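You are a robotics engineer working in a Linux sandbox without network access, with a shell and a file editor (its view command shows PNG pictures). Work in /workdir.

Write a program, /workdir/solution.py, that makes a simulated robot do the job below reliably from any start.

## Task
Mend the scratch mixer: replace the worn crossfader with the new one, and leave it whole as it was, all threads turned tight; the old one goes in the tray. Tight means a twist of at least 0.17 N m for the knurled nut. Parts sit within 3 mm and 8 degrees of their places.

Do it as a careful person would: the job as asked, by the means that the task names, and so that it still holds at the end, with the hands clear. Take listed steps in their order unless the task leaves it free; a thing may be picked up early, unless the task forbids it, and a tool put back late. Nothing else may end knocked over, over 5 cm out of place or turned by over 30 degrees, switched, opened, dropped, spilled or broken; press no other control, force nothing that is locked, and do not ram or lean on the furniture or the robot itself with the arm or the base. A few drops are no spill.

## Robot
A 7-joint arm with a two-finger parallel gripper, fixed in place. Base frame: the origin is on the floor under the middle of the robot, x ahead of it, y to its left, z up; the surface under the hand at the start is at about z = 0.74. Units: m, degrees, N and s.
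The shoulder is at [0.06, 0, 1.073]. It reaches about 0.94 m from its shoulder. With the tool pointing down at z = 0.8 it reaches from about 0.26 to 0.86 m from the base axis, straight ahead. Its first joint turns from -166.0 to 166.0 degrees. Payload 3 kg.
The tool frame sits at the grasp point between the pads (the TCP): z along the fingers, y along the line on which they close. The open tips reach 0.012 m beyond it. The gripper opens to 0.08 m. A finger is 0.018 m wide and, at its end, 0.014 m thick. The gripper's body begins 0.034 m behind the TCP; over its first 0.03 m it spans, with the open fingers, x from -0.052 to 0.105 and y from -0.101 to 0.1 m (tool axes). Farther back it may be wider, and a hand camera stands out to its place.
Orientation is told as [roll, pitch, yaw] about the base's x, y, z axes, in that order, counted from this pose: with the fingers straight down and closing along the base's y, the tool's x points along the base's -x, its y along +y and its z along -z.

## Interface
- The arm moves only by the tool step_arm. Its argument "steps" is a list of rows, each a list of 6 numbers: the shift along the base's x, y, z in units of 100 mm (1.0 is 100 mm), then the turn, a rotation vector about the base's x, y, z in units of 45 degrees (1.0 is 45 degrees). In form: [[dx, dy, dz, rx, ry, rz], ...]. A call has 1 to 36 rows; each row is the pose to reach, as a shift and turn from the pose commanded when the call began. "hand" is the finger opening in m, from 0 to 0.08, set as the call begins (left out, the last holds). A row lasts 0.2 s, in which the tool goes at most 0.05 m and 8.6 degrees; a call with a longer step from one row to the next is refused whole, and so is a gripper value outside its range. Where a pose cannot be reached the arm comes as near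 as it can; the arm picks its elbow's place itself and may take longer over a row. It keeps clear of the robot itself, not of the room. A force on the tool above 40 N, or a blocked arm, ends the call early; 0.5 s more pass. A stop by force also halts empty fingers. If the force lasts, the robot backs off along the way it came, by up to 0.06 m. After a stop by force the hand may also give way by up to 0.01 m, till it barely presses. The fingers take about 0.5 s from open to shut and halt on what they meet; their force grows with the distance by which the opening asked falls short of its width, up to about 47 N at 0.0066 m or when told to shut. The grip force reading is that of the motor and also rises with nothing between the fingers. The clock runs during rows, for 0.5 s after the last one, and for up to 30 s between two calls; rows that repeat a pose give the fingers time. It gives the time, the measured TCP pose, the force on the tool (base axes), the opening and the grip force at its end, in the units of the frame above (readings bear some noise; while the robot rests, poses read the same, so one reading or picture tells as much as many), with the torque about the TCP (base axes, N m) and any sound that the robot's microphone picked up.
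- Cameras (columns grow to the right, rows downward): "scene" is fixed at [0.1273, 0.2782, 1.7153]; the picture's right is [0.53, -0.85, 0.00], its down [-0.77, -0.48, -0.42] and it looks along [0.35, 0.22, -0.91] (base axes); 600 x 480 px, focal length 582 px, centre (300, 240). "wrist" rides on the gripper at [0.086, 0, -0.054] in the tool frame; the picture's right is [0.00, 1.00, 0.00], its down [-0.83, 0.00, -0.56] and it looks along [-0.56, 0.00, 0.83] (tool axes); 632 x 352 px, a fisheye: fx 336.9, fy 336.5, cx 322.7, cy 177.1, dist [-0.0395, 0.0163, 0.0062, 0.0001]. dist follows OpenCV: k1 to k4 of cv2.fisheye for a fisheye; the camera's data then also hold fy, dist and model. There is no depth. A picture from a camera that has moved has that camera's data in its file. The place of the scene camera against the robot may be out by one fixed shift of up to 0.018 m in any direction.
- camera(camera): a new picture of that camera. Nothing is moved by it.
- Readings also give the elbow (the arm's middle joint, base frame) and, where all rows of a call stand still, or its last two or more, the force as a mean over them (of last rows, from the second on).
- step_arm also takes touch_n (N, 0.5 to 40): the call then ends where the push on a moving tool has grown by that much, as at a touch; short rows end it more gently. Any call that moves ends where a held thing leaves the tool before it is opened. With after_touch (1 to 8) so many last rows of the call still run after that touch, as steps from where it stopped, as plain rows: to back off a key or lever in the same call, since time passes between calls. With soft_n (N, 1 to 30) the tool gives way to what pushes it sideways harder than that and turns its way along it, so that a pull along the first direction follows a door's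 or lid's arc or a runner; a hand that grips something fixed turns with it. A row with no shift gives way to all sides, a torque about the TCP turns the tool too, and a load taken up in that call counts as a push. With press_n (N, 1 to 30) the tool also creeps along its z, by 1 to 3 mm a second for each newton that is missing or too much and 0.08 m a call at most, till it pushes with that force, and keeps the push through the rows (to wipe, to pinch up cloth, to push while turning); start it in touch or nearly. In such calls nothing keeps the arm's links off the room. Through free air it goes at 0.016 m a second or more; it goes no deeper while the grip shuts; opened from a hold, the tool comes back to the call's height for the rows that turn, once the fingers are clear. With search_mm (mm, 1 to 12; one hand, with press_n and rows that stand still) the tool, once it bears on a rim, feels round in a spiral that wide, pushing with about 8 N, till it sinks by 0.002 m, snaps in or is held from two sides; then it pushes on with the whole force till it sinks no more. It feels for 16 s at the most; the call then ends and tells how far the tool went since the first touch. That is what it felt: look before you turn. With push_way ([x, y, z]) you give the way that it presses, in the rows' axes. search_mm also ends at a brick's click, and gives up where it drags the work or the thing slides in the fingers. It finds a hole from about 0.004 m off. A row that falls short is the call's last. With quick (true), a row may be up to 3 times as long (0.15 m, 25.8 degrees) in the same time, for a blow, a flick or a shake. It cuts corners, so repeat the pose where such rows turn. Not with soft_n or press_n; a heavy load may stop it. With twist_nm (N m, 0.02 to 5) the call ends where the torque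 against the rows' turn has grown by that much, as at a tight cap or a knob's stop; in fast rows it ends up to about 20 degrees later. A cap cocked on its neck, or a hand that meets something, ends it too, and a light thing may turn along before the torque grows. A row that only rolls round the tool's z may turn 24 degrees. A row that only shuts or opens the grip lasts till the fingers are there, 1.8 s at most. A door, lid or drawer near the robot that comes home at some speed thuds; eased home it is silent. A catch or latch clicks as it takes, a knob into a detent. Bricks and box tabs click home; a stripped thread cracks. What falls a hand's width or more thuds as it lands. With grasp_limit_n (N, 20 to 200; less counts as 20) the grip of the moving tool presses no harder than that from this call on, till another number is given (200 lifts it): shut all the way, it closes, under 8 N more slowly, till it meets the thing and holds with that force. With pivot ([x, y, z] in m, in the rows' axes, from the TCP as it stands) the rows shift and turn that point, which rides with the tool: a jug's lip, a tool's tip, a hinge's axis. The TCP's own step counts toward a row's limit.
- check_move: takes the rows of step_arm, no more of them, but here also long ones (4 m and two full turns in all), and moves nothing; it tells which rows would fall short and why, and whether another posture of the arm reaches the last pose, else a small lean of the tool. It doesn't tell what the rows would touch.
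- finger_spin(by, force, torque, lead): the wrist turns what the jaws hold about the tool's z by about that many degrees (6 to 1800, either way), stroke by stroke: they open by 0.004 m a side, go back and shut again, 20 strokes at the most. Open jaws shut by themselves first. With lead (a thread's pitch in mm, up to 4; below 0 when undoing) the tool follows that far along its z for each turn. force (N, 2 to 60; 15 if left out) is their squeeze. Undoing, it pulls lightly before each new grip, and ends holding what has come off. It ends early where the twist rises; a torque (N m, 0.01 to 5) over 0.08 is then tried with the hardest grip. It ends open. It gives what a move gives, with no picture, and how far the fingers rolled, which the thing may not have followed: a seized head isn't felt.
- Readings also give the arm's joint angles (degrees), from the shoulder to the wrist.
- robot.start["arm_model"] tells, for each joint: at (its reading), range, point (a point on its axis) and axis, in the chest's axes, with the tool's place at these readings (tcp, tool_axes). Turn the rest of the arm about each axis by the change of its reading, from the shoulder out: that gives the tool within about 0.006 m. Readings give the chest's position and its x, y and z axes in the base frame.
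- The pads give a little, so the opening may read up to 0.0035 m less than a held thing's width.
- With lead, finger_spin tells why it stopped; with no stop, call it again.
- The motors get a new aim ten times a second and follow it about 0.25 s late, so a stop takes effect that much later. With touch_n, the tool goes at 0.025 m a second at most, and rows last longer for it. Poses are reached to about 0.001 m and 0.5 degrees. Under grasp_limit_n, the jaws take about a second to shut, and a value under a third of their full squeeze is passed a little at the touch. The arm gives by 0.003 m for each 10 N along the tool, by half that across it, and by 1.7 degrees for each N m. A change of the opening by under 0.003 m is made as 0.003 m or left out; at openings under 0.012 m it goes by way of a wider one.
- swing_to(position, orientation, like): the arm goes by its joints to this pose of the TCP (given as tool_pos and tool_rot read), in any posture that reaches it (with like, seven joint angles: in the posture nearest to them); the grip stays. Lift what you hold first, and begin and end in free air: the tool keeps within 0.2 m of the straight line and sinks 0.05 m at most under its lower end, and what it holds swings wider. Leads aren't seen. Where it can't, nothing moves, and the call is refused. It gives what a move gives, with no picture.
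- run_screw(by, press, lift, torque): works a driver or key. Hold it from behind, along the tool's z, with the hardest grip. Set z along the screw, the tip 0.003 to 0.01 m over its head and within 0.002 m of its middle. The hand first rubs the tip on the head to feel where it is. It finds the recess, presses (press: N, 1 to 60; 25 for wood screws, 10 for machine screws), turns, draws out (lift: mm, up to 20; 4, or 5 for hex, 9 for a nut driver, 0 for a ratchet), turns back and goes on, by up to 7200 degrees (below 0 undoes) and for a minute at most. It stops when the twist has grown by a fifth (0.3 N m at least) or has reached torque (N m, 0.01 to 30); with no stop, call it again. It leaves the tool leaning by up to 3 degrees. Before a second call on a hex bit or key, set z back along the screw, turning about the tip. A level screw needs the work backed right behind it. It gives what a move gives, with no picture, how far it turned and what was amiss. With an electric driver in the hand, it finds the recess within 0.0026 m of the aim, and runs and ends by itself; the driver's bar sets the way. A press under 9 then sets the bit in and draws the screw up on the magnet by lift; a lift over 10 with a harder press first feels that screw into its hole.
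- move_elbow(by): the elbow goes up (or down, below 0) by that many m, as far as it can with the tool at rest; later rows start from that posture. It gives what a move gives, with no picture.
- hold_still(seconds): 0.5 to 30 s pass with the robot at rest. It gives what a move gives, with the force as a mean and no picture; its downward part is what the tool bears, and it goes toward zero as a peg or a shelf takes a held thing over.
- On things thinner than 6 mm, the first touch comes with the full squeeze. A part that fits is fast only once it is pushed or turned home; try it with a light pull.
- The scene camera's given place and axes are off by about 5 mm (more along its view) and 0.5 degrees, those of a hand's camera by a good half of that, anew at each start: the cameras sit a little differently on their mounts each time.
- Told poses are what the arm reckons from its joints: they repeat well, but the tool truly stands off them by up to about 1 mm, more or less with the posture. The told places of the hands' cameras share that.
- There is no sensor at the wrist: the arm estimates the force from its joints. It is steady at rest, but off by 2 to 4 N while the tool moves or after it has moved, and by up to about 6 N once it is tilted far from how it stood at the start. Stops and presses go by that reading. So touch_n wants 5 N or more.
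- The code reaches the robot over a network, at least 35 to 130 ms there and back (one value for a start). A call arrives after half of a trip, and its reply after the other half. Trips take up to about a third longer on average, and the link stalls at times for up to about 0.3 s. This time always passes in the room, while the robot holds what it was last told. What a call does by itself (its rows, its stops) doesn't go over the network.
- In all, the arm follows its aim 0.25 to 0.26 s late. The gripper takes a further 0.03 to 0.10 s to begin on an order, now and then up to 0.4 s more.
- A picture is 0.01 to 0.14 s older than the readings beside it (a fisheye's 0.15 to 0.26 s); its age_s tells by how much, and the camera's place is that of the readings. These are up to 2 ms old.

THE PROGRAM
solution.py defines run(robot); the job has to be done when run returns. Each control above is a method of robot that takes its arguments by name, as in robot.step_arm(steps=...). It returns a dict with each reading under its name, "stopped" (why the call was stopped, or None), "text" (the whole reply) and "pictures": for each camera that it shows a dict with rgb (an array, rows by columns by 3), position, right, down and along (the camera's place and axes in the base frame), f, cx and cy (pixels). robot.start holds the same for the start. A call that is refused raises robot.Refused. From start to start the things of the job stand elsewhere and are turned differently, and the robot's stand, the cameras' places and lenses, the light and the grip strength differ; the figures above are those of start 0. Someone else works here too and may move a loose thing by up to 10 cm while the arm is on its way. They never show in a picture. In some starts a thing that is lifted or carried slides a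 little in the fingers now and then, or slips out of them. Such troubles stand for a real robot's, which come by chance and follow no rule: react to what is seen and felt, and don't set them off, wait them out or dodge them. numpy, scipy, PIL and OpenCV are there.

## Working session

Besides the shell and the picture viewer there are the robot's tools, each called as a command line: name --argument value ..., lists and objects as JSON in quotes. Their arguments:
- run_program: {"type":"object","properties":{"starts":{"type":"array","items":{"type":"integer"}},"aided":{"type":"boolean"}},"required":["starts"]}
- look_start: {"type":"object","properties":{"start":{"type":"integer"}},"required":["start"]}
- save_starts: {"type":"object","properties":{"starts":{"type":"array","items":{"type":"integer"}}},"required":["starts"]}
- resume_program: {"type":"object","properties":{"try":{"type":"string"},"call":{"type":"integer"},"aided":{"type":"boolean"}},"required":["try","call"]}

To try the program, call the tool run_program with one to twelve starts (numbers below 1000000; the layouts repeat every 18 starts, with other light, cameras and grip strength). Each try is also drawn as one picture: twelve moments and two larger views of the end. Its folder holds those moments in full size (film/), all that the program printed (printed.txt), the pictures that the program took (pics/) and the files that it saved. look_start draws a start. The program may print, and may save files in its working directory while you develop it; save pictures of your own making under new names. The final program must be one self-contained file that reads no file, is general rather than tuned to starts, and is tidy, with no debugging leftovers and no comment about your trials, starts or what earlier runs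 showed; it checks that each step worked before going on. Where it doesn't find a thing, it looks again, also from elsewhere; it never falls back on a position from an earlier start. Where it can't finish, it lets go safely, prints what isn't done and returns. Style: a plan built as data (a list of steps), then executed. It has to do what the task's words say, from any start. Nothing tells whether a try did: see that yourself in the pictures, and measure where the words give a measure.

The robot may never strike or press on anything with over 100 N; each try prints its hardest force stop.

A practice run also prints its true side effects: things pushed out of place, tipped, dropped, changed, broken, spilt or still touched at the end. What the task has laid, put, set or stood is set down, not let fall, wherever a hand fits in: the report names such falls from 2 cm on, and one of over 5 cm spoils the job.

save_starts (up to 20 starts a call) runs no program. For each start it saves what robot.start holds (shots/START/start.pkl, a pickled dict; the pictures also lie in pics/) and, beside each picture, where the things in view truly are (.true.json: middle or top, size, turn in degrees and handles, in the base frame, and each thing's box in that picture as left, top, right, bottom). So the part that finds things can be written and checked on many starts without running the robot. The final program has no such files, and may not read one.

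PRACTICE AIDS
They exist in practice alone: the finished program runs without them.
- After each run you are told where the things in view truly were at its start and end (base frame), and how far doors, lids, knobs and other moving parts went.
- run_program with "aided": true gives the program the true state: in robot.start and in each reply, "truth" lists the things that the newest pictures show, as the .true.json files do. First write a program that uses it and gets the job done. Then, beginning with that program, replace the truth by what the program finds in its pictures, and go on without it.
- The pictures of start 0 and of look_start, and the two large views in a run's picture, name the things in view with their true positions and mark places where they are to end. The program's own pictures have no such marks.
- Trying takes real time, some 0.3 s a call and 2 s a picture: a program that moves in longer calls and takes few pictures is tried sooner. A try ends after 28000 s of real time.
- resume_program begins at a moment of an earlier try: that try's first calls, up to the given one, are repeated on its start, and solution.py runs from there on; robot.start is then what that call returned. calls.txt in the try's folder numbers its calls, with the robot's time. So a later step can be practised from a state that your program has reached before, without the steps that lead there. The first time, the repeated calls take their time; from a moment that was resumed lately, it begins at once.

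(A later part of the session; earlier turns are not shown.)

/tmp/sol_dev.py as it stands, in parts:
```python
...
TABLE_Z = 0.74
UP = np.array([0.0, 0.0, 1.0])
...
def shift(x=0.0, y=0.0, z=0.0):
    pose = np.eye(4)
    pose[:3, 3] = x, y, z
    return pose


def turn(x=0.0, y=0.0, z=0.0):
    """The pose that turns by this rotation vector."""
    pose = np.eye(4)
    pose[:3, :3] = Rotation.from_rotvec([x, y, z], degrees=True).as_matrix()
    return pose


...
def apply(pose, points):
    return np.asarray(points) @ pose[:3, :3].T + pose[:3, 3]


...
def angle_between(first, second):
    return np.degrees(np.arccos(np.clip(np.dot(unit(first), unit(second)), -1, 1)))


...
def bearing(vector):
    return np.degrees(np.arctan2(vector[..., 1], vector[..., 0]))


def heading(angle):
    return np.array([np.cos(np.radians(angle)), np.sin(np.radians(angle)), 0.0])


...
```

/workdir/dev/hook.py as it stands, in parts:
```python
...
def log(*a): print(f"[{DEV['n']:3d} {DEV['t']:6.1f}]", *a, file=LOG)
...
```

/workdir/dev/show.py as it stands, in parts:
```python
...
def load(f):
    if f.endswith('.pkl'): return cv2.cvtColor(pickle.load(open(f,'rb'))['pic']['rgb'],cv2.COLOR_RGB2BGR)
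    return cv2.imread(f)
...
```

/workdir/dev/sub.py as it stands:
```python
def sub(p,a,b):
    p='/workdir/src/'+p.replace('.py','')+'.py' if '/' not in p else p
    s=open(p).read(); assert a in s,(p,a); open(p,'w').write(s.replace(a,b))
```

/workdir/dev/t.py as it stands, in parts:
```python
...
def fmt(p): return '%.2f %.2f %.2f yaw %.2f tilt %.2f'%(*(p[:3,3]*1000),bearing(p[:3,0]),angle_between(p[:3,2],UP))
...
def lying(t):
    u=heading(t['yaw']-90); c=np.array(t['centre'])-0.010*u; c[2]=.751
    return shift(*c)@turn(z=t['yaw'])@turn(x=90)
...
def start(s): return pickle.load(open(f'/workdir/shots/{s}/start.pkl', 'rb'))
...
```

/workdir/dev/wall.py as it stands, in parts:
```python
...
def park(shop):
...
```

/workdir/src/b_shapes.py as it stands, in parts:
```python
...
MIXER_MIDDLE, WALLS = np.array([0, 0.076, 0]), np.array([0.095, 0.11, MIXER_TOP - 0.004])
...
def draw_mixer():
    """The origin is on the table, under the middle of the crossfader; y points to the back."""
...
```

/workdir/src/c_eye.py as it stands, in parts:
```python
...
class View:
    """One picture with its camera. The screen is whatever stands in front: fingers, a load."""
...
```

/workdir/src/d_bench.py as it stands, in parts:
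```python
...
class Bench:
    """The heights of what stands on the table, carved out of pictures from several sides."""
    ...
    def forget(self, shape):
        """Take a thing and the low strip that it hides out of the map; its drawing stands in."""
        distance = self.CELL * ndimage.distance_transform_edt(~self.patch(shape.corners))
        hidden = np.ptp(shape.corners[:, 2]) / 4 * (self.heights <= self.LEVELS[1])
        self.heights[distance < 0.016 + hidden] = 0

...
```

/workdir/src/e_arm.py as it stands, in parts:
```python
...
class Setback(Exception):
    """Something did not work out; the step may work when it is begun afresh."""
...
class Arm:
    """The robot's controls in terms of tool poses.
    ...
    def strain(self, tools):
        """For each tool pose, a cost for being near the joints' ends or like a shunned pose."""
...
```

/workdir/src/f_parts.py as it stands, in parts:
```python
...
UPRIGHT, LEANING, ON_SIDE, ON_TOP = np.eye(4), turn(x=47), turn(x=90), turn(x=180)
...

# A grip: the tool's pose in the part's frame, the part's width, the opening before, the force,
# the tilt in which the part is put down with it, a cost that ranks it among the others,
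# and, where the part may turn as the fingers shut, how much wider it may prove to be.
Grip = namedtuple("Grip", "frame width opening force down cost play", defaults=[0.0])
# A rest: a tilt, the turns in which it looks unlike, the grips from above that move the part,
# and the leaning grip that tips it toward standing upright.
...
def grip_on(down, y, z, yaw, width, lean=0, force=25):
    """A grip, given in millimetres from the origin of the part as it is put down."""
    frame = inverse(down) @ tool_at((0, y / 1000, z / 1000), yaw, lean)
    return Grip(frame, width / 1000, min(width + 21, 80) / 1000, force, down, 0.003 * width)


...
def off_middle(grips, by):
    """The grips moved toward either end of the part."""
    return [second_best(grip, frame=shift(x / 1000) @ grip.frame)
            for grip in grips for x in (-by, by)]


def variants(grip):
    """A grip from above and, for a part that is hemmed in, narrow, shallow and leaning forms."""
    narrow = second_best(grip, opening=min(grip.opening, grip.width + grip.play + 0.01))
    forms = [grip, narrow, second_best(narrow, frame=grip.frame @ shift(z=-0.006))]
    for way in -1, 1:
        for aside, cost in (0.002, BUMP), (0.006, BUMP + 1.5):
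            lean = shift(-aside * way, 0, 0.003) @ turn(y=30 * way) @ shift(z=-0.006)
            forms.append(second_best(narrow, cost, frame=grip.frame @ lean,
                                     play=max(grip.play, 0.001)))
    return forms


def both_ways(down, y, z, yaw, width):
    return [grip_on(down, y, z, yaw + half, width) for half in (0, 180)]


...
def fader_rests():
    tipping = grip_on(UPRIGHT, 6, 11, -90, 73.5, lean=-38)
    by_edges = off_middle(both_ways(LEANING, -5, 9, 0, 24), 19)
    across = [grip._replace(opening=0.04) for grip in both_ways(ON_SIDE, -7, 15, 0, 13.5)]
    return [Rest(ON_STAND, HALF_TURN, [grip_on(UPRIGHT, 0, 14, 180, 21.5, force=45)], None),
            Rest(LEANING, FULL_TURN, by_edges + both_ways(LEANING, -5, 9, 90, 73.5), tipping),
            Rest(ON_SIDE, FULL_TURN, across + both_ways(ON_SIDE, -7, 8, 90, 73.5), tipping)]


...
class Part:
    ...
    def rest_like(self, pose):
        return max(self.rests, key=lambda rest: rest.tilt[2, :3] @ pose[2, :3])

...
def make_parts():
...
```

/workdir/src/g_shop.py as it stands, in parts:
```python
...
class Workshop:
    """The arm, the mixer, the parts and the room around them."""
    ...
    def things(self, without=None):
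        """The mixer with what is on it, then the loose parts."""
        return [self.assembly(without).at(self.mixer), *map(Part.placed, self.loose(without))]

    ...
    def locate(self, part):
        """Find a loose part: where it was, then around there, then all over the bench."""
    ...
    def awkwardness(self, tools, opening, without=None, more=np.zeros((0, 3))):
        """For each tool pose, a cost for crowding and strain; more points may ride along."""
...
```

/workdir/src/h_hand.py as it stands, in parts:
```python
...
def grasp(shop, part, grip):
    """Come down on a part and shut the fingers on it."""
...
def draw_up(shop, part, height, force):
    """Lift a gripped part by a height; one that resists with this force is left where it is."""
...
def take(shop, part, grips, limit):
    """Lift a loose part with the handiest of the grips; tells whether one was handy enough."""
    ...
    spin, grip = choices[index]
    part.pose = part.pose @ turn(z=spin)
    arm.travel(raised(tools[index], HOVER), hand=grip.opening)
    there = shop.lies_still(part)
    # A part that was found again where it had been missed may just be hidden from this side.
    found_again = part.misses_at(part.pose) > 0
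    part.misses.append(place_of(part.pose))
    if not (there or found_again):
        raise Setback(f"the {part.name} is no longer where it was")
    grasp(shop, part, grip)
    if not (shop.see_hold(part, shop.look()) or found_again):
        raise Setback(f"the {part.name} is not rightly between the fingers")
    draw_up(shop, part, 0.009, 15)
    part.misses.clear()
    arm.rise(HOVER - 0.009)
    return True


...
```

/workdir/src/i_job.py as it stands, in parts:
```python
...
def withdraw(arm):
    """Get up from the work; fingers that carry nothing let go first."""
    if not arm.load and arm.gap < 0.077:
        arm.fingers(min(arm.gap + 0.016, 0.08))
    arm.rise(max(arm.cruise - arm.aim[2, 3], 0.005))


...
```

View /tmp/a.png

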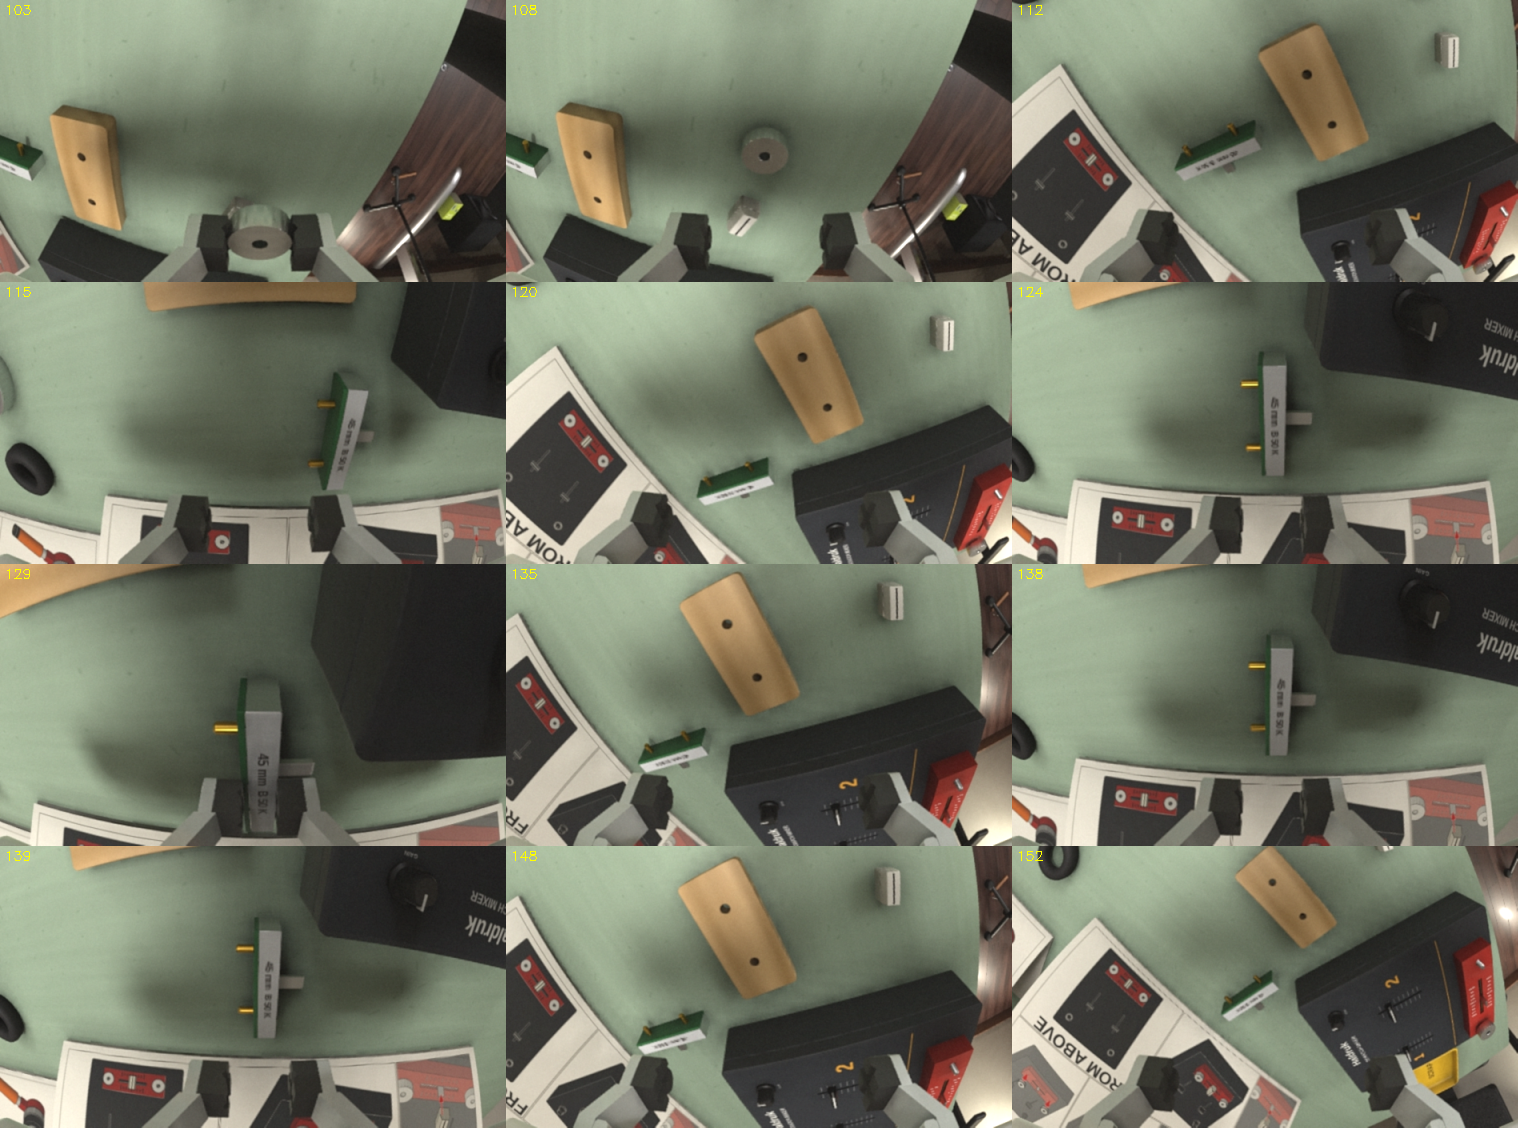

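```bash
cd /workdir && cat > solution.py <<'EOF'
def run(robot):
    def show(tag, r):
        print(tag, r["tool_pos"], r["tool_rot"], "gap", r["finger_gap"], "grip", r["grip_force"], "force", r["contact_force"], r["stopped"], "|", r["text"][-160:].replace("\n", " "))
    show("start", robot.start)
    r = robot.step_arm(steps=[[0] * 6], hand=0.0, grasp_limit_n=25)
    show("shut", r)
    robot.camera(camera="wrist")
    for k in range(3):
        r = robot.step_arm(steps=[[0, 0, 0.03, 0, 0, 0]], touch_n=15)
        show("lift", r)
    robot.camera(camera="wrist")
    r = robot.step_arm(steps=[[0, 0, 0.15, 0, 0, 0], [0, 0, 0.3, 0, 0, 0]])
    show("up", r)
    robot.camera(camera="wrist")
    robot.camera(camera="scene")
EOF
grep -n "def draw_fader" -A22 src/b_shapes.py
```

```text
139:def draw_fader(case, board):
140-    """The origin is under the middle of the circuit board, between the pins."""
141-    return Shape.join(Shape.prism(rectangle(73.8, 21.8), 0, 2.4, board),
142-                      Shape.prism(rectangle(73.8, 22), 2.4, 14, case),
143-                      Shape.prism(rectangle(8, 3), 14, 30, "steel"),
144-                      Shape.marking(rectangle(56, 3.8), 14, -1),
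145-                      *[Shape.prism(circle(3.6, x, sides=12), -9.8, 0, "gold") for x in (-22, 22)])
146-
147-
148-def draw_tray():
149-    return Shape.prism(rectangle(124, 94, corner=8), 0, 25, "yellow",
150-                       top=rectangle(129, 99, corner=8))
151-
152-
153-def draw_holder():
154-    return Shape.join(Shape.prism(rectangle(100, 45), 0, 14, "wood"),
155-                      *[Shape.marking(circle(6, x), 14, -1) for x in (-22, 22)])
156-
157-
158-def draw_fingers(gap):
159-    """Both fingers in the tool frame, drawn a little large."""
160-    tip = rectangle(20, 18, y=500 * gap + 8.5)
161-    root = rectangle(30, 30, y=500 * gap + 33)
```

resume_program --try "070_start1037" --call 101

```text
start 1037: the program ran to its end; ended at 196 s after 9 calls; force stops 0; side effects: none; picture: runs/071_start1037/film.png
truly, at the start (base frame, m): scratch mixer middle [0.594, 0.395, 0.781], turned -97.0 degrees; fader cover middle [0.519, 0.405, 0.804], turned -97.0 degrees; fader cap middle [0.519, 0.405, 0.824], turned -97.0 degrees; new crossfader middle [0.724, 0.216, 0.751], turned 178.0 degrees; knurled nut middle [0.526, 0.456, 0.82], turned -97.0 degrees; knurled nut middle [0.512, 0.355, 0.82], turned -97.0 degrees; worn crossfader middle [0.519, 0.405, 0.805], turned -97.0 degrees; scrap tray top [0.618, 0.605, 0.744], turned -99.0 degrees; scratch mixer channel two fader middle [0.618, 0.352, 0.801], slid to 0.036 (shut 0.0, open 0.045); scratch mixer channel two gain knob middle [0.667, 0.321, 0.803], turned to 0.0 degrees (shut -140.0, open 140.0); spare part holder middle [0.635, 0.21, 0.747], turned -90.0 degrees; scratch mixer channel one fader middle [0.629, 0.431, 0.801], slid to 0.036 (shut 0.0, open 0.045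); speaker driver middle [0.585, -0.01, 0.748], turned -90.0 degrees; scratch mixer channel one gain knob middle [0.684, 0.448, 0.803], turned to 0.0 degrees (shut -140.0, open 140.0)
truly, at the end (base frame, m): scratch mixer middle [0.594, 0.395, 0.781], turned -97.0 degrees; fader cover middle [0.519, 0.405, 0.804], turned -97.0 degrees; fader cap middle [0.526, 0.217, 0.749], turned -15.0 degrees; new crossfader middle [0.739, 0.268, 0.751], turned 177.0 degrees; knurled nut middle [0.526, 0.456, 0.82], turned -97.0 degrees; knurled nut middle [0.526, 0.157, 0.748], turned -85.0 degrees; worn crossfader middle [0.519, 0.405, 0.805], turned -97.0 degrees; scrap tray top [0.618, 0.605, 0.744], turned -99.0 degrees; scratch mixer channel two gain knob middle [0.667, 0.321, 0.803], turned to 0.0 degrees (shut -140.0, open 140.0); spare part holder middle [0.635, 0.21, 0.747], turned -90.0 degrees; scratch mixer channel two fader middle [0.618, 0.352, 0.801], slid to 0.036 (shut 0.0, open 0.045); leaflet middle [0.913, 0.275, 0.873], turned -94.0 degrees; scratch mixer channel one gain knob middle [0.684, 0.448, 0.803], turned to 0.0 degrees (shut -140.0, open 140.0); scratch mixer channel one fader middle [0.629, 0.431, 0.801], slid to 0.036 (shut 0.0, open 0.045); grille cap middle [0.68, -0.01, 0.75], turned -90.0 degrees; ear pad middle [0.775, -0.015, 0.749], turned -90.0 degrees
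truly, parts that move: scratch mixer channel two fader slides from 0 (shut) to 45 (open) mm: 36 at the start, 36 to 36 on the way, 36 at the end; scratch mixer channel two gain knob turns from -140 (shut) to 140 (open) degrees: 0 at the start, 0 to 0 on the way, 0 at the end; scratch mixer channel one fader slides from 0 (shut) to 45 (open) mm: 36 at the start, 36 to 36 on the way, 36 at the end; scratch mixer channel one gain knob turns from -140 (shut) to 140 (open) degrees: 0 at the start, 0 to 0 on the way, 0 at the end
start [0.7398, 0.2671, 0.7724] [-0.1, -0.1, -3.0] gap 0.0234 grip 0.1 force [1.2, 0.6, 0.2] None | s allow a turn about the tool's z of: [120.0, -250.0] chest position: [-0.0001, -0.0001, 1.0731] chest axes: [[1.0, 0.0, 0.0], [0.0, 1.0, 0.0], [0.0, 0.0, 1.0]]
shut [0.7397, 0.2672, 0.7725] [-0.1, -0.1, -2.6] gap 0.0129 grip 20.5 force [0.6, -0.6, 0.1] None | s allow a turn about the tool's z of: [120.0, -250.0] chest position: [-0.0001, -0.0001, 1.0731] chest axes: [[1.0, 0.0, 0.0], [0.0, 1.0, 0.0], [0.0, 0.0, 1.0]]
lift [0.7397, 0.2669, 0.7746] [0.0, 0.3, -2.6] gap 0.0 grip 0.0 force [0.9, -0.6, 0.8] stopped in row 1: the held thing left the tool; the commanded pose is now the measured one | hest axes: [[1.0, 0.0, 0.0001], [0.0, 1.0, 0.0], [-0.0001, 0.0, 1.0]] stopped in row 1: the held thing left the tool; the commanded pose is now the measured one
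lift [0.7397, 0.2667, 0.7776] [0.1, 0.3, -2.6] gap 0.0 grip 0.1 force [1.4, -0.4, -0.7] None | s allow a turn about the tool's z of: [120.0, -250.0] chest position: [-0.0001, -0.0001, 1.0731] chest axes: [[1.0, 0.0, 0.0], [0.0, 1.0, 0.0], [0.0, 0.0, 1.0]]
lift [0.7395, 0.2668, 0.7808] [0.1, 0.3, -2.6] gap 0.0 grip 0.0 force [2.6, -0.1, -0.5] None | s allow a turn about the tool's z of: [120.0, -250.0] chest position: [-0.0001, -0.0001, 1.0731] chest axes: [[1.0, 0.0, 0.0], [0.0, 1.0, 0.0], [0.0, 0.0, 1.0]]
up [0.7394, 0.2671, 0.8101] [0.0, 0.3, -2.6] gap 0.0 grip 0.0 force [0.7, 1.5, -0.1] None | s allow a turn about the tool's z of: [120.0, -250.0] chest position: [-0.0001, -0.0001, 1.0731] chest axes: [[1.0, 0.0, 0.0], [0.0, 1.0, 0.0], [0.0, 0.0, 1.0]]
```

```bash
cd /workdir && cp old/final_070.py solution.py && cat dev/t.py && cat build.sh && cat dev/wall.py && cat runs/070_start1037/pics/124_wrist.json && sed -n 1,200p src/d_bench.py
```

```text
import sys,pickle,json,time,glob
sys.path.insert(0,'/workdir/dev')
for _f in sorted(glob.glob('/workdir/src/[a-y]_*.py')): exec(compile(open(_f).read(),_f,'exec'))
def L(run,tag): return pickle.load(open(f'/workdir/runs/{run}/{tag}.pkl','rb'))
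def toolpose(d):
    T=np.eye(4); T[:3,:3]=d['R']; T[:3,3]=d['p']; return T
def mkview(d,trim=np.eye(4)): return View(d['pic'],trim,draw_fingers(d['gap']).at(toolpose(d)))
def tr(d,name): return [t for t in d['truth'] if t['name']==name]
def overlay(view,placed,sc=3,crop=True,pad=25,gain=None,screen=False):
    ch,n,st,s=edge_profiles(view,placed,6); uv=view.project(placed.points[ch])
    rgb=view.rgb-2; lo=np.zeros(2,int); hi=view.size
    if crop and len(uv): lo=np.maximum(uv.min(0)-pad,0).astype(int); hi=np.minimum(uv.max(0)+pad,view.size).astype(int)
    im=rgb[lo[1]:hi[1],lo[0]:hi[0]]; im=im*(gain or 200/np.percentile(im,99))
    if screen: im=im.copy(); im[view.hidden()[lo[1]:hi[1],lo[0]:hi[0]]]+=[0,0,50]
    if sc>20: sc=sc/max(im.shape[:2])
    im=cv2.resize(im.clip(0,255).astype(np.uint8)[...,::-1],None,fx=sc,fy=sc,interpolation=cv2.INTER_CUBIC)
    if len(uv):
        p,w=edge_peaks(st,s); sup=(w*np.exp(-.5*(p/1.2)**2)).max(1)
        for q,k in zip(uv,sup): cv2.circle(im,tuple(np.int32(((q-lo+.5)*sc-.5)*16)),16,(0,int(255*k),int(255*(1-k))),-1,cv2.LINE_AA,4)
    return im
def sheet(ims,cols,out='/tmp/a.png',labels=None):
    h=max(i.shape[0] for i in ims);w=max(i.shape[1] for i in ims)
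    ims=[cv2.copyMakeBorder(i,0,h-i.shape[0],0,w-i.shape[1],0) for i in ims]
    for i,l in zip(ims,labels or []): cv2.putText(i,l,(4,14),0,0.45,(0,255,255),1)
    while len(ims)%cols: ims.append(ims[0]*0)
    cv2.imwrite(out,np.vstack([np.hstack(ims[i:i+cols]) for i in range(0,len(ims),cols)]))
def whole(cap=True,nuts=True,cover=True):
    s=[draw_mixer(),draw_fader('rust','any').at(shift(z=.055))]
    if cover: s.append(draw_cover().at(shift(z=.055)))
    if nuts: s+=[draw_nut().at(shift(x,0,.073)) for x in (-.051,.051)]
    if cap: s.append(draw_cap().at(shift(z=.075)))
    return Shape.join(*s)
def fmt(p): return '%.2f %.2f %.2f yaw %.2f tilt %.2f'%(*(p[:3,3]*1000),bearing(p[:3,0]),angle_between(p[:3,2],UP))
def fmtt(t): return str(np.round(t[:3,3]*1000,2))+str(np.round(turn_between(np.eye(4),t),2))

def lying(t):
    u=heading(t['yaw']-90); c=np.array(t['centre'])-0.010*u; c[2]=.751
    return shift(*c)@turn(z=t['yaw'])@turn(x=90)
def truth(s):
    T = {}
    for c in ['scene', 'wrist']:
        for t in json.load(open(f'/workdir/shots/{s}/pics/000_{c}.true.json'))['things']: T[t['name']] = t
    return T
def start(s): return pickle.load(open(f'/workdir/shots/{s}/start.pkl', 'rb'))
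def err(p,q,per=360): return 'none' if p is None else '%.1f/%.1f'%(apart(p[:3,3],q[:3,3])*1000,wrap(bearing(p[:3,0])-bearing(q[:3,0]),per))

def V(run,n):
    d=pickle.load(open(sorted(glob.glob(f'/workdir/runs/{run}*/v{n:03d}.pkl'),key=len)[0],'rb')); s=d['state']
    v=View(d['pic'],s['trim'],draw_fingers(s['gap']).at(s['tool'])) if 'dist' in d['pic'] and d['pic'].get('model')=='fisheye' else View(d['pic'])
    v.d=d; v.s=s; return v
def shop_of(run,n):
    v=V(run,n); s=v.s; shop=Workshop.__new__(Workshop); shop.parts=make_parts(); shop.casing=draw_mixer(); shop.trim=s['trim']; shop.mixer=s['mixer']
    for k,p in s['parts'].items(): vars(shop.parts[k]).update(p)
    for p in shop.parts.values(): p.grip=p.top_grip
    a=shop.arm=Arm.__new__(Arm); a.shunned=[]; a.load=s['load'] and shop.parts[s['load']]; a.pose=a.aim=s['tool']; a.gap=s['gap']; a.shoulder=np.array([.06,0,1.073]); a.can_reach=lambda t:True
    b=sorted(glob.glob(f'/workdir/runs/{run}*/bench.pkl'),key=len)
    if b: shop.bench=Bench.__new__(Bench); vars(shop.bench).update(pickle.load(open(b[0],'rb'))); shop.bench.strangers=shop.bench.patch([])
    return shop,v
def draw_map(shop,marks=(),sc=3):
    h=np.max([shop.bench.heights,*map(shop.bench.heights_of,shop.things())],0); im=np.zeros(h.shape+(3,),np.uint8); im[shop.bench.table]=(60,90,60)
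    im[h>0]=cv2.applyColorMap(np.uint8(np.clip(h/.1,0,1)*255),cv2.COLORMAP_JET)[h>0]
    im=cv2.resize(im,None,fx=sc,fy=sc,interpolation=cv2.INTER_NEAREST)
    for pts,col in marks:
        for p in pts: q=((p[:2]-shop.bench.corner)/shop.bench.CELL+.5)*sc; cv2.circle(im,(int(q[1]),int(q[0])),1,col,-1)
    a=shop.bench.cells(np.array([.15,-.45]))*sc; b=shop.bench.cells(np.array([1.0,.85]))*sc
    return im[a[0]:b[0],a[1]:b[1]][::-1,::-1].copy()
#!/bin/bash
cd /workdir
if [ "$1" = final ]; then cat src/[a-z]_*.py > solution.py; else cat src/[a-z]_*.py dev/hook.py $1 > solution.py; fi
python3 -c "import ast;ast.parse(open('solution.py').read())" && wc -l solution.py

# ---- dev fault injection: drop nuts and the cap beside the mixer's walls
SEED = 5
_park = park
def park(shop):
    arm, part = shop.arm, shop.arm.load
    if 'rng' not in DEV: DEV.update(rng=np.random.default_rng(SEED + int(abs(arm.pose[:3, 3] @ [1e4, 1e6, 1e5]))), dropped=[])
    rng = DEV['rng']
    if (part.is_nut() or part.name == 'cap') and part.name not in DEV['dropped']:
        DEV['dropped'].append(part.name)
        back = arm.aim
        for _ in range(60):
            wall = rng.choice(4, p=[.5, .2, .15, .15]); s = rng.uniform(-.8, .8); d = rng.uniform(0.013, 0.02)
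            n = np.array([(-1, 0, 0), (1, 0, 0), (0, -1, 0), (0, 1, 0)][wall], float)
            place = apply(shop.mixer, MIXER_MIDDLE + (WALLS + d) * n + s * WALLS * abs(n[[1, 0, 2]]))
            tilt = rng.choice([0, 20, 35, 45]); az = rng.uniform(0, 360)
            pose = shift(*place[:2], TABLE_Z + rng.uniform(0.05, 0.075)) @ turn(*tilt * heading(az)) @ turn(z=rng.uniform(0, 360))
            tool = pose @ inverse(part.hold)
            if radius_of(place) < 0.8 and shop.awkwardness([tool], 0.04)[0] < 1.5 and arm.can_reach(tool): break
        else:
            return _park(shop)
        arm.cruise += 0.04
        arm.travel(tool)
        log('>>>>> DROP', part.name, 'wall', wall, _f(pose)); print('DROP', part.name, 'wall', wall, 'tilt', tilt)
        arm.unload(); arm.fingers(0.04); arm.travel(back); arm.cruise -= 0.04
        part.pose = back @ part.hold
        raise Setback('dropped')
    return _park(shop)
PLAN = PLAN[:3] + PLAN[4:5]

ATTEMPTS = 8
{"position": [0.6532, 0.2714, 0.882], "right": [0.0525, 0.9987, -0.0001], "down": [0.8235, -0.0433, 0.5657], "along": [0.5649, -0.0298, -0.8247], "f": 336.9, "cx": 322.7, "cy": 177.1, "fy": 336.5, "dist": [-0.0395, 0.0163, 0.0062, 0.0001], "model": "fisheye", "age_s": 0.206}
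# ------------------------------------------------------------------ room on the table

BUMP = 4.0  # the cost of a pose in which the hand would meet something


def underside(opening):
    """Points on the lower side of the fingers, the palm and the camera, in the tool frame."""
    points = [(x, side * (out + thick), z, side)
              for side in (-1, 1) for x in (-9, 0, 9) for thick in (0, 7, 14)
              for out, z in ((0, 12), (8, -8), (18, -24))]
    points += [(x, y, z, 0) for y in np.linspace(-101, 101, 15)
               for x, z in ((-51, -44), (-34, -38), (-17, -34), (0, -34), (17, -34), (34, -38))]
    points += [(x, y, z, 0) for y in np.linspace(-45, 45, 7)
               for x, z in ((50, -39), (66, -39), (82, -39), (94, -48), (105, -58))]
    shut, sides = np.hsplit(np.array(points), [3])
    return shut / 1000 + np.multiply.outer(opening, sides * [0, 0.5, 0])


CAMERA, WRIST = np.array([0.086, 0.0, -0.054]), np.array([0.0, 0.0, -0.207])
UNDER_WRIST = np.vstack([np.c_[circle(width, sides=sides), np.full(sides, -0.085)]
                         for width, sides in ((0.08, 6), (0.16, 12), (0.24, 18))])


def carried(poses, points):
    """For each pose, where these points of its frame are."""
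    return points @ poses[:, :3, :3].transpose(0, 2, 1) + poses[:, None, :3, 3]


def hand_points(tools, opening):
    """For each tool pose and opening, the low points of the hand and the wrist."""
    return np.concatenate([carried(tools, underside(opening)),
                           carried(tools, WRIST[None]) + UNDER_WRIST], axis=1)


class Bench:
    """The heights of what stands on the table, carved out of pictures from several sides."""

    CELL = 0.005
    SPAN = 0.75
    LEVELS = (0.0, 0.015, 0.03, 0.045, 0.06, 0.09, 0.13, 0.3)

    def __init__(self, views, centre):
        self.corner = np.asarray(centre)[:2] - self.SPAN
        count = int(2 * self.SPAN / self.CELL)
        places = self.corner + self.CELL * np.moveaxis(np.indices((count, count)), 0, -1)
        open_air = []
        for level in self.LEVELS[:-1]:
            points = np.dstack([places, np.full((count, count), TABLE_Z + level)])
            fringe = np.ones((1, 1) if level else (7, 7))
            seen = [view.sample(cv2.erode(view.match("table"), fringe), view.project(points), 0.0)
                    for view in views]
            open_air.append(np.max(seen, 0) > 0.7)
        self.heights = np.array(self.LEVELS)[np.argmax(open_air + [np.ones_like(open_air[0])], 0)]
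        for index in (1, 2):
            filled = ndimage.binary_opening(~open_air[index], iterations=2)
            self.heights = np.maximum(self.heights, filled * self.LEVELS[index])
        patches, _ = ndimage.label(ndimage.binary_opening(open_air[0], iterations=2))
        top = places[patches == 1 + np.bincount(patches[patches > 0] - 1, minlength=1).argmax()]
        self.table, self.strangers = self.patch(top), self.patch([])
        self.heights[self.patch(np.vstack([top, circle(0.3)])) & ~self.table] = 0

    def cells(self, points):
        cells = np.round((np.asarray(points)[..., :2] - self.corner) / self.CELL)
        return np.int32(np.clip(cells, 0, len(self.heights) - 1))

    def patch(self, points):
        """The cells within the convex outline of the points."""
        mask = np.zeros(self.heights.shape, np.uint8)
        if len(points):
            cv2.fillConvexPoly(mask, cv2.convexHull(self.cells(points)[:, ::-1].copy()), 1)
        return mask > 0

    def places(self):
        """A grid of places on the table, and how far each is from its edge."""
        cells = np.argwhere(self.table[::4, ::4]) * 4
        margins = self.CELL * ndimage.distance_transform_edt(self.table)
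        return self.corner + self.CELL * cells, margins[tuple(cells.T)]

    def block(self, points):
        self.heights = np.maximum(self.heights, 0.03 * self.patch(points))

    def forget(self, shape):
        """Take a thing and the low strip that it hides out of the map; its drawing stands in."""
        distance = self.CELL * ndimage.distance_transform_edt(~self.patch(shape.corners))
        hidden = np.ptp(shape.corners[:, 2]) / 4 * (self.heights <= self.LEVELS[1])
        self.heights[distance < 0.016 + hidden] = 0

    def note_strangers(self):
        """What is left in the map, once the things of the job are out, is none of them."""
        filled = ndimage.binary_fill_holes(self.table & (self.heights > 0))
        self.strangers = ndimage.binary_dilation(ndimage.binary_erosion(filled, iterations=2))

    def heights_of(self, shape):
        return np.max([self.patch(corners) * (corners[:, 2].max() - TABLE_Z)
                       for corners in shape.solids()], 0)

    def crowding(self, points, mixer, things):
        """For each row of points, how much they are in or close to something."""
        rows, columns = np.moveaxis(self.cells(points), -1, 0)
        delicate = self.heights_of(mixer)
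        everything = np.max([self.heights, delicate, *map(self.heights_of, things)], 0)

        def depths(heights, margin):
            near = ndimage.maximum_filter(heights, 2 * margin + 1)[rows, columns]
            return np.clip(TABLE_Z + near + 0.004 - points[..., 2], 0, 0.015) * (near > 0)

        inland = ndimage.binary_erosion(self.table, iterations=4)[rows, columns]
        bumps = sum(weight * (inland & (depths(heights, 1) > 0.004)).any(-1)
                    for heights, weight in ((everything, 1), (delicate, 2)))
        return BUMP * bumps + sum(weight * depths(everything, margin).sum(-1)
                                  for margin, weight in ((0, 30), (2, 5), (5, 1)))
```

```bash
cd /workdir && cat > /tmp/c37.py <<'EOF'
exec(open('/workdir/dev/t.py').read())
def PV(n):
    j=json.load(open(f'/workdir/runs/070_start1037/pics/{n:03d}_wrist.json')); j['rgb']=cv2.imread(f'/workdir/runs/070_start1037/pics/{n:03d}_wrist.png')[...,::-1].copy()
    return View(j)
shop=Workshop.__new__(Workshop); shop.parts=make_parts(); shop.casing=draw_mixer(); shop.trim=np.eye(4)
print(MIXER_MIDDLE,WALLS)
shop.mixer=shift(0.519,0.405,TABLE_Z)@turn(z=-97)
print(apply(shop.mixer,MIXER_MIDDLE))
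a=shop.arm=Arm.__new__(Arm); a.shunned=[]; a.load=None; a.shoulder=np.array([.06,0,1.073]); a.can_reach=lambda t:True
shop.bench=Bench([PV(n) for n in (3,6,8,10,12,17,19,22,29,32,34)],0.4*heading(38))
P=shop.parts
P['holder'].pose=shift(.635,.21,TABLE_Z)@turn(z=-90); P['tray'].pose=shift(.618,.605,TABLE_Z)@turn(z=-99)
f=P['new fader']; f.pose=lying(dict(yaw=178,centre=[.724,.216,.751]))
for s in shop.things(): shop.bench.forget(s)
f.pose=lying(dict(yaw=177,centre=[.739,.268,.751]))
print(fmt(f.pose))
rest=f.rest_like(f.pose)
grips=[rest.tipping]+[form for grip in rest.grips for form in variants(grip)]
tools=[f.pose@g.frame for g in grips]
c=shop.awkwardness(tools,[g.opening for g in grips],f)
for g,t,k in zip(grips,tools,c): print('w %.1f open %.1f z %.1f lean %.0f yaw %.0f  own %.1f awk %.1f strain %.1f total %.1f'%(g.width*1000,g.opening*1000,t[2,3]*1000,angle_between(t[:3,2],-UP),bearing(t[:3,1])-90,g.cost,k,a.strain(t[None])[0],k+g.cost))
EOF
python3 /tmp/c37.py
```

```text
[0.    0.076 0.   ] [0.095 0.11  0.051]
[0.59443351 0.39573793 0.74      ]
738.48 258.01 751.00 yaw 177.00 tilt 90.00
w 73.5 open 80.0 z 757.0 lean 52 yaw 87  own 0.2 awk 54.0 strain 2.6 total 54.2
w 13.5 open 40.0 z 766.0 lean 0 yaw -183  own 0.0 awk 20.1 strain 0.1 total 20.1
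w 13.5 open 23.5 z 766.0 lean 0 yaw -183  own 1.5 awk 20.1 strain 0.1 total 21.6
w 13.5 open 23.5 z 772.0 lean 0 yaw -183  own 3.0 awk 20.0 strain 0.1 total 23.1
w 13.5 open 23.5 z 768.2 lean 30 yaw -183  own 5.5 awk 35.5 strain 2.9 total 41.1
w 13.5 open 23.5 z 768.2 lean 30 yaw -183  own 7.0 awk 38.0 strain 3.0 total 45.0
w 13.5 open 23.5 z 768.2 lean 30 yaw -183  own 5.5 awk 29.5 strain 0.2 total 35.1
w 13.5 open 23.5 z 768.2 lean 30 yaw -183  own 7.0 awk 29.6 strain 0.2 total 36.7
w 13.5 open 40.0 z 766.0 lean 0 yaw -3  own 0.0 awk 16.3 strain 0.0 total 16.4
w 13.5 open 23.5 z 766.0 lean 0 yaw -3  own 1.5 awk 16.3 strain 0.0 total 17.9
w 13.5 open 23.5 z 772.0 lean 0 yaw -3  own 3.0 awk 8.2 strain 0.0 total 11.3
w 13.5 open 23.5 z 768.2 lean 30 yaw -3  own 5.5 awk 31.8 strain 0.1 total 37.4
w 13.5 open 23.5 z 768.2 lean 30 yaw -3  own 7.0 awk 32.0 strain 0.1 total 39.0
w 13.5 open 23.5 z 768.2 lean 30 yaw -3  own 5.5 awk 23.3 strain 2.9 total 28.9
w 13.5 open 23.5 z 768.2 lean 30 yaw -3  own 7.0 awk 27.6 strain 3.0 total 34.6
w 73.5 open 80.0 z 759.0 lean 0 yaw -93  own 0.2 awk 28.9 strain 0.8 total 29.2
w 73.5 open 80.0 z 759.0 lean 0 yaw -93  own 1.7 awk 28.9 strain 0.8 total 30.7
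w 73.5 open 80.0 z 765.0 lean 0 yaw -93  own 3.2 awk 19.9 strain 0.8 total 23.1
w 73.5 open 80.0 z 761.2 lean 30 yaw -93  own 5.7 awk 52.0 strain 1.7 total 57.7
w 73.5 open 80.0 z 761.2 lean 30 yaw -93  own 7.2 awk 52.0 strain 1.8 total 59.2
w 73.5 open 80.0 z 761.2 lean 30 yaw -93  own 5.7 awk 20.4 strain 0.8 total 26.1
w 73.5 open 80.0 z 761.2 lean 30 yaw -93  own 7.2 awk 20.4 strain 0.8 total 27.6
w 73.5 open 80.0 z 759.0 lean 0 yaw 87  own 0.2 awk 28.6 strain 0.0 total 28.8
w 73.5 open 80.0 z 759.0 lean 0 yaw 87  own 1.7 awk 28.6 strain 0.0 total 30.3
w 73.5 open 80.0 z 765.0 lean 0 yaw 87  own 3.2 awk 27.3 strain 0.0 total 30.6
w 73.5 open 80.0 z 761.2 lean 30 yaw 87  own 5.7 awk 19.6 strain 0.0 total 25.3
w 73.5 open 80.0 z 761.2 lean 30 yaw 87  own 7.2 awk 19.6 strain 0.0 total 26.8
w 73.5 open 80.0 z 761.2 lean 30 yaw 87  own 5.7 awk 49.8 strain 0.9 total 55.5
w 73.5 open 80.0 z 761.2 lean 30 yaw 87  own 7.2 awk 49.8 strain 0.9 total 57.1
```

```bash
cd /workdir && python3 - <<'EOF'
exec(open('dev/sub.py').read())
sub('f_parts','''# A grip: the tool's pose in the part's frame, the part's width, the opening before, the force,
# the tilt in which the part is put down with it, a cost that ranks it among the others,
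# and, where the part may turn as the fingers shut, how much wider it may prove to be.
Grip = namedtuple("Grip", "frame width opening force down cost play", defaults=[0.0])
''','''# A grip: the tool's pose in the part's frame, the part's width, the opening before, the force,
# the tilt in which the part is put down with it, a cost that ranks it among the others,
# how much wider a part that turns as the fingers shut may prove to be, and the depth to spare.
Grip = namedtuple("Grip", "frame width opening force down cost play spare", defaults=[0.0, 0.006])
''')
sub('f_parts','''frame=grip.frame @ shift(z=-0.006))]
''','''frame=grip.frame @ shift(z=-grip.spare))]
''')
sub('f_parts','''    tipping = grip_on(UPRIGHT, 6, 11, -90, 73.5, lean=-38)
    by_edges = off_middle(both_ways(LEANING, -5, 9, 0, 24), 19)
    across = [grip._replace(opening=0.04) for grip in both_ways(ON_SIDE, -7, 15, 0, 13.5)]
''','''    """Across a fader that lies, lever and pins keep the fingers from going deep."""
    tipping = grip_on(UPRIGHT, 6, 11, -90, 73.5, lean=-38)
    by_edges = [grip._replace(spare=0.002) for grip in both_ways(LEANING, -5, 9, 0, 24)]
    across = [grip._replace(opening=0.04, spare=0.002)
              for grip in both_ways(ON_SIDE, -7, 15, 0, 13.5)]
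    by_edges, across = off_middle(by_edges, 19), across + off_middle(across, 22)
''')
sub('h_hand','''        raise Setback(f"the {part.name} is no longer where it was")
    grasp(shop, part, grip)
''','''        raise Setback(f"the {part.name} is no longer where it was")
    arm.shunned.append(tools[index])  # till the grip has proved itself
    grasp(shop, part, grip)
''')
sub('h_hand','''    draw_up(shop, part, 0.009, 15)
    part.misses.clear()
''','''    draw_up(shop, part, 0.009, 15)
    arm.shunned.pop()
    part.misses.clear()
''')
EOF
python3 /tmp/c37.py | sort -k17 -n | awk '{print $NF, $0}' | sort -n | head -12; cat dev/hook.py
```

```text
] [0.59443351 0.39573793 0.74      ]
0.051] [0.    0.076 0.   ] [0.095 0.11  0.051]
16.4 w 13.5 open 40.0 z 766.0 lean 0 yaw -3  own 0.0 awk 16.3 strain 0.0 total 16.4
16.5 w 13.5 open 40.0 z 766.0 lean 0 yaw -3  own 1.5 awk 14.9 strain 0.0 total 16.5
17.9 w 13.5 open 23.5 z 766.0 lean 0 yaw -3  own 1.5 awk 16.3 strain 0.0 total 17.9
17.9 w 13.5 open 23.5 z 768.0 lean 0 yaw -183  own 4.5 awk 13.4 strain 0.1 total 17.9
18.0 w 13.5 open 23.5 z 766.0 lean 0 yaw -3  own 3.0 awk 14.9 strain 0.0 total 18.0
19.3 w 13.5 open 23.5 z 768.0 lean 0 yaw -3  own 3.0 awk 16.3 strain 0.0 total 19.3
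19.4 w 13.5 open 23.5 z 768.0 lean 0 yaw -3  own 4.5 awk 14.8 strain 0.0 total 19.4
20.1 w 13.5 open 40.0 z 766.0 lean 0 yaw -183  own 0.0 awk 20.1 strain 0.1 total 20.1
21.6 w 13.5 open 23.5 z 766.0 lean 0 yaw -183  own 1.5 awk 20.1 strain 0.1 total 21.6
23.1 w 13.5 open 23.5 z 768.0 lean 0 yaw -183  own 3.0 awk 20.1 strain 0.1 total 23.1


# ---- dev hook
import pickle, time, traceback, sys
LOG = open('log.txt', 'w', buffering=1)
DEV = dict(n=0, truth=[], t=0, views=0)
def log(*a): print(f"[{DEV['n']:3d} {DEV['t']:6.1f}]", *a, file=LOG)
def _f(p): return 'None' if p is None else '(%.1f %.1f %.1f yaw %.1f tilt %.1f)' % (*(p[:3, 3] * 1000), bearing(p[:3, 0]), angle_between(p[:3, 2], UP))
TN = {'cap': 'fader cap', 'cover': 'fader cover', 'worn fader': 'worn crossfader', 'new fader': 'new crossfader', 'tray': 'scrap tray', 'left nut': 'knurled nut', 'right nut': 'knurled nut', 'mixer': 'scratch mixer', 'holder': 'spare part holder'}
def _tr(name, near):
    c = [t for t in DEV['truth'] if t['name'] == TN[name]]
    if not c: return ''
    t = min(c, key=lambda t: np.linalg.norm(np.array(t.get('centre', t.get('top'))) - near))
    p = np.array(t.get('centre', t.get('top')))
    return 'TRUE d=%s yaw %s tilt %s' % (np.round((near - p) * 1000, 1).tolist(), t.get('yaw'), t.get('tilt'))
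def _mid(part, pose): return apply(pose, part.shape.middle())
class Spy:
    def __init__(s, r): s.r = r; s.start = r.start; s.Refused = r.Refused
    def __getattr__(s, name):
        def call(**kw):
            d = getattr(s.r, name)(**kw); DEV['n'] += 1; DEV['t'] = d.get('time_s', DEV['t'])
            if d.get('truth'): DEV['truth'] = d['truth']
            if name == 'camera': return d
            extra = [l for l in d['text'].split('\n') if not l.startswith(('chest', 'elbow', 'joint', 'time_s', 'tool_', 'contact_', 'moment', 'finger_gap', 'grip_force', 'every row', 'mean force'))]
            k = {a: b for a, b in kw.items() if a not in ('steps', 'quick', 'push_way', 'grasp_limit_n')}
            if name == 'check_move':
                if extra: log('   check', extra[0][:200])
            else: log('  ', name if name != 'step_arm' else f"x{len(kw['steps'])}", k or '', np.round(np.array(d['tool_pos']) * 1000, 1).tolist(), d['tool_rot'], 'F', d['contact_force'], 'gap %.1f' % (d['finger_gap'] * 1000), 'J', *np.int32(d['joint angles']), ' / '.join(x for x in extra if not x.startswith('stops so far')).replace('the force on the tool changed by as much as was asked; the commanded pose now lies on the row\'s line, as far along as the tool got', 'TOUCH')[:300])
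            return d
        return call
def _wrap(owner, name, after=None, before=None):
    orig = owner[name] if isinstance(owner, dict) else getattr(owner, name)
    def w(*a, **k):
        if before: before(*a, **k)
        r = orig(*a, **k)
        if after: after(r, *a, **k)
        return r
    if isinstance(owner, dict): owner[name] = w
    else: setattr(owner, name, w)
G = globals()
def _state(shop): return {k: v for k, v in vars(shop).items() if k not in ('arm', 'bench', 'parts', 'casing')} | {'parts': {n: {k: getattr(p, k) for k in ('pose', 'hold', 'seated')} for n, p in shop.parts.items()}, 'load': shop.arm.load and shop.arm.load.name, 'tool': shop.arm.pose, 'gap': shop.arm.gap}
def _pic(r, arm, camera):
    DEV['views'] += 1
    pickle.dump(dict(pic=r, state=_state(DEV['shop']), truth=DEV['truth']), open('v%03d.pkl' % DEV['views'], 'wb'))
    log('   view', DEV['views'], camera)
_wrap(Arm, 'picture', _pic)
_wrap(Workshop, '__init__', lambda r, s, robot: DEV.update(shop=s))
_wrap(G, 'edge_fit', lambda r, *a, **k: DEV.setdefault('sup', []).append(round(r[1], 2)))
_wrap(G, 'recognise', lambda r, *a, **k: DEV.update(rec=r))
_mx = lambda s: _f(s.mixer) + ' ' + _tr('mixer', apply(s.mixer, (0, .076, .0415)))
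_wrap(Workshop, 'find_mixer', lambda r, s: log('found mixer %.2f' % DEV['rec'][0], _mx(s)))
_wrap(Workshop, 'track_mixer', lambda r, s, v: log('mixer', DEV['sup'][-1], _mx(s)))
_wrap(Workshop, 'calibrate', lambda r, s, v: log('calibrated', DEV['sup'][-1], _mx(s), np.round(s.trim[:3, 3] * 1000, 1), np.round(turn_between(np.eye(4), s.trim), 2)))
_wrap(Workshop, 'map_bench', lambda r, s, *a: pickle.dump(vars(s.bench), open('bench.pkl', 'wb')))
_wrap(Workshop, 'shows', lambda r, s, v, p, others=(): log('shows', p.name, r, '%.2f' % DEV['rec'][0], ['%.2f' % o[0] for o in others], _f(p.pose), p.pose is not None and _tr(p.name, _mid(p, p.pose))))
_wrap(Workshop, 'in_tray', lambda r, s, p: log('in tray', r))
_wrap(Workshop, 'sightings', lambda r, s, p, *a: log('sightings', p.name, [('%.2f' % sc, _f(po)) for sc, po in r]))
_wrap(Workshop, 'standoff', lambda r, s, p, v: log('standoff', p.name, '%.1f' % (r * 1000), DEV['sup'][-3:], _tr(p.name, _mid(p, s.seat_of(p)))))
_wrap(Workshop, 'see_hold', lambda r, s, p, v: log('in hand', p.name, r, DEV['sup'][-3:], 'off', np.round((place_of(p.hold) - place_of(inverse(p.grip.frame))) * 1000, 1), np.round(turn_between(inverse(p.grip.frame), p.hold), 1), _tr(p.name, _mid(p, s.arm.pose @ p.hold))))
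_wrap(Workshop, 'first_in_reach', lambda r, s, tools, costs, *a: log('none of cost %.2f' % min(costs)) if r is None else log('chose cost %.2f (best %.2f)' % (costs[r], min(costs)), _f(tools[r]), 'wind %.0f' % wind_of(tools[r])))
_wrap(G, 'attempt', None, lambda shop, title, *a: log('=====', title))
_init = Setback.__init__
Setback.__init__ = lambda s, m: (log('!!!!! SETBACK', m), _init(s, m))[1]
_run = run
def run(robot):
    t0 = time.process_time()
    try: _run(Spy(robot))
    except Exception:
        log(traceback.format_exc()); print(traceback.format_exc()[-200:])
    print('t=%.0f calls=%d cpu=%.0f' % (DEV['t'], DEV['n'], time.process_time() - t0))
_wrap(Arm, 'untwist', None, lambda a: (log('UNTWIST', a.reading['joint angles']), print('untwist', DEV['n'], a.reading['joint angles'])))
_wrap(Arm, 'elbow_is_out', lambda r, a: r and log('ELBOW OUT'))
```

```bash
cd /workdir && cat runs/070_start1037/pics/000_scene.json && cat > dev/forms.py <<'EOF'

# ---- dev: try the fader's lesser grips one by one in the open
def forms_test(shop, part):
    arm = shop.arm
    rng = np.random.default_rng(int(abs(arm.pose[:3, 3] @ [1e4, 1e6, 1e5])))
    for k in range(7):
        try:
            if not arm.load:
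                shop.locate(part)
                rest = part.rest_like(part.pose); ri = [r is rest for r in part.rests].index(True)
                if k == 3 and rest.tipping:
                    tag = 'tip'; form = rest.tipping._replace(down=LEANING if ri == 2 else ON_SIDE)
                else:
                    forms = [(gi, fi, f) for gi, g in enumerate(rest.grips) for fi, f in enumerate(variants(g)) if fi != 1]
                    costs = shop.awkwardness([part.pose @ f.frame for *_, f in forms], [f.opening for *_, f in forms], part)
                    w = np.array([(c < 3.5) * (3 if fi == 2 else 1) for c, (gi, fi, f) in zip(costs, forms)]) + 1e-4 * (costs == costs.min())
                    gi, fi, form = forms[rng.choice(len(forms), p=w / w.sum())]
                    tag = 'rest%d grip%d form%d' % (ri, gi, fi)
                log('FORM', tag)
                if not take(shop, part, [form], 50): print(tag, 'no room'); continue
                gap = arm.gap
            park(shop)
            print(tag, 'ok gap %.1f' % (gap * 1000), 'then rest', [r is part.rest_like(part.pose) for r in part.rests].index(True))
        except Setback as e:
            print(tag, 'FAIL', e); withdraw(arm)
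_run2 = run
def run(robot):
    global PLAN
    if not np.allclose(robot.start['pictures']['scene']['position'], SCENE37, atol=2e-4):
        PLAN = PLAN[:1] + [('forms', forms_test, 'new fader')]
    _run2(robot)
EOF
python3 - <<'EOF'
import json
p=json.load(open('/workdir/runs/070_start1037/pics/000_scene.json'))['position']
open('/workdir/dev/forms.py','a').write(f'SCENE37 = {p}\n')
EOF
./build.sh dev/forms.py
```

```text
{"position": [0.1203, 0.5137, 2.0262], "right": [-0.1893, -0.9819, 0.0], "down": [-0.9089, 0.1752, -0.3783], "along": [0.3715, -0.0716, -0.9257], "f": 659.4, "cx": 300.0, "cy": 240.0, "age_s": 0.077}1930 solution.py
```

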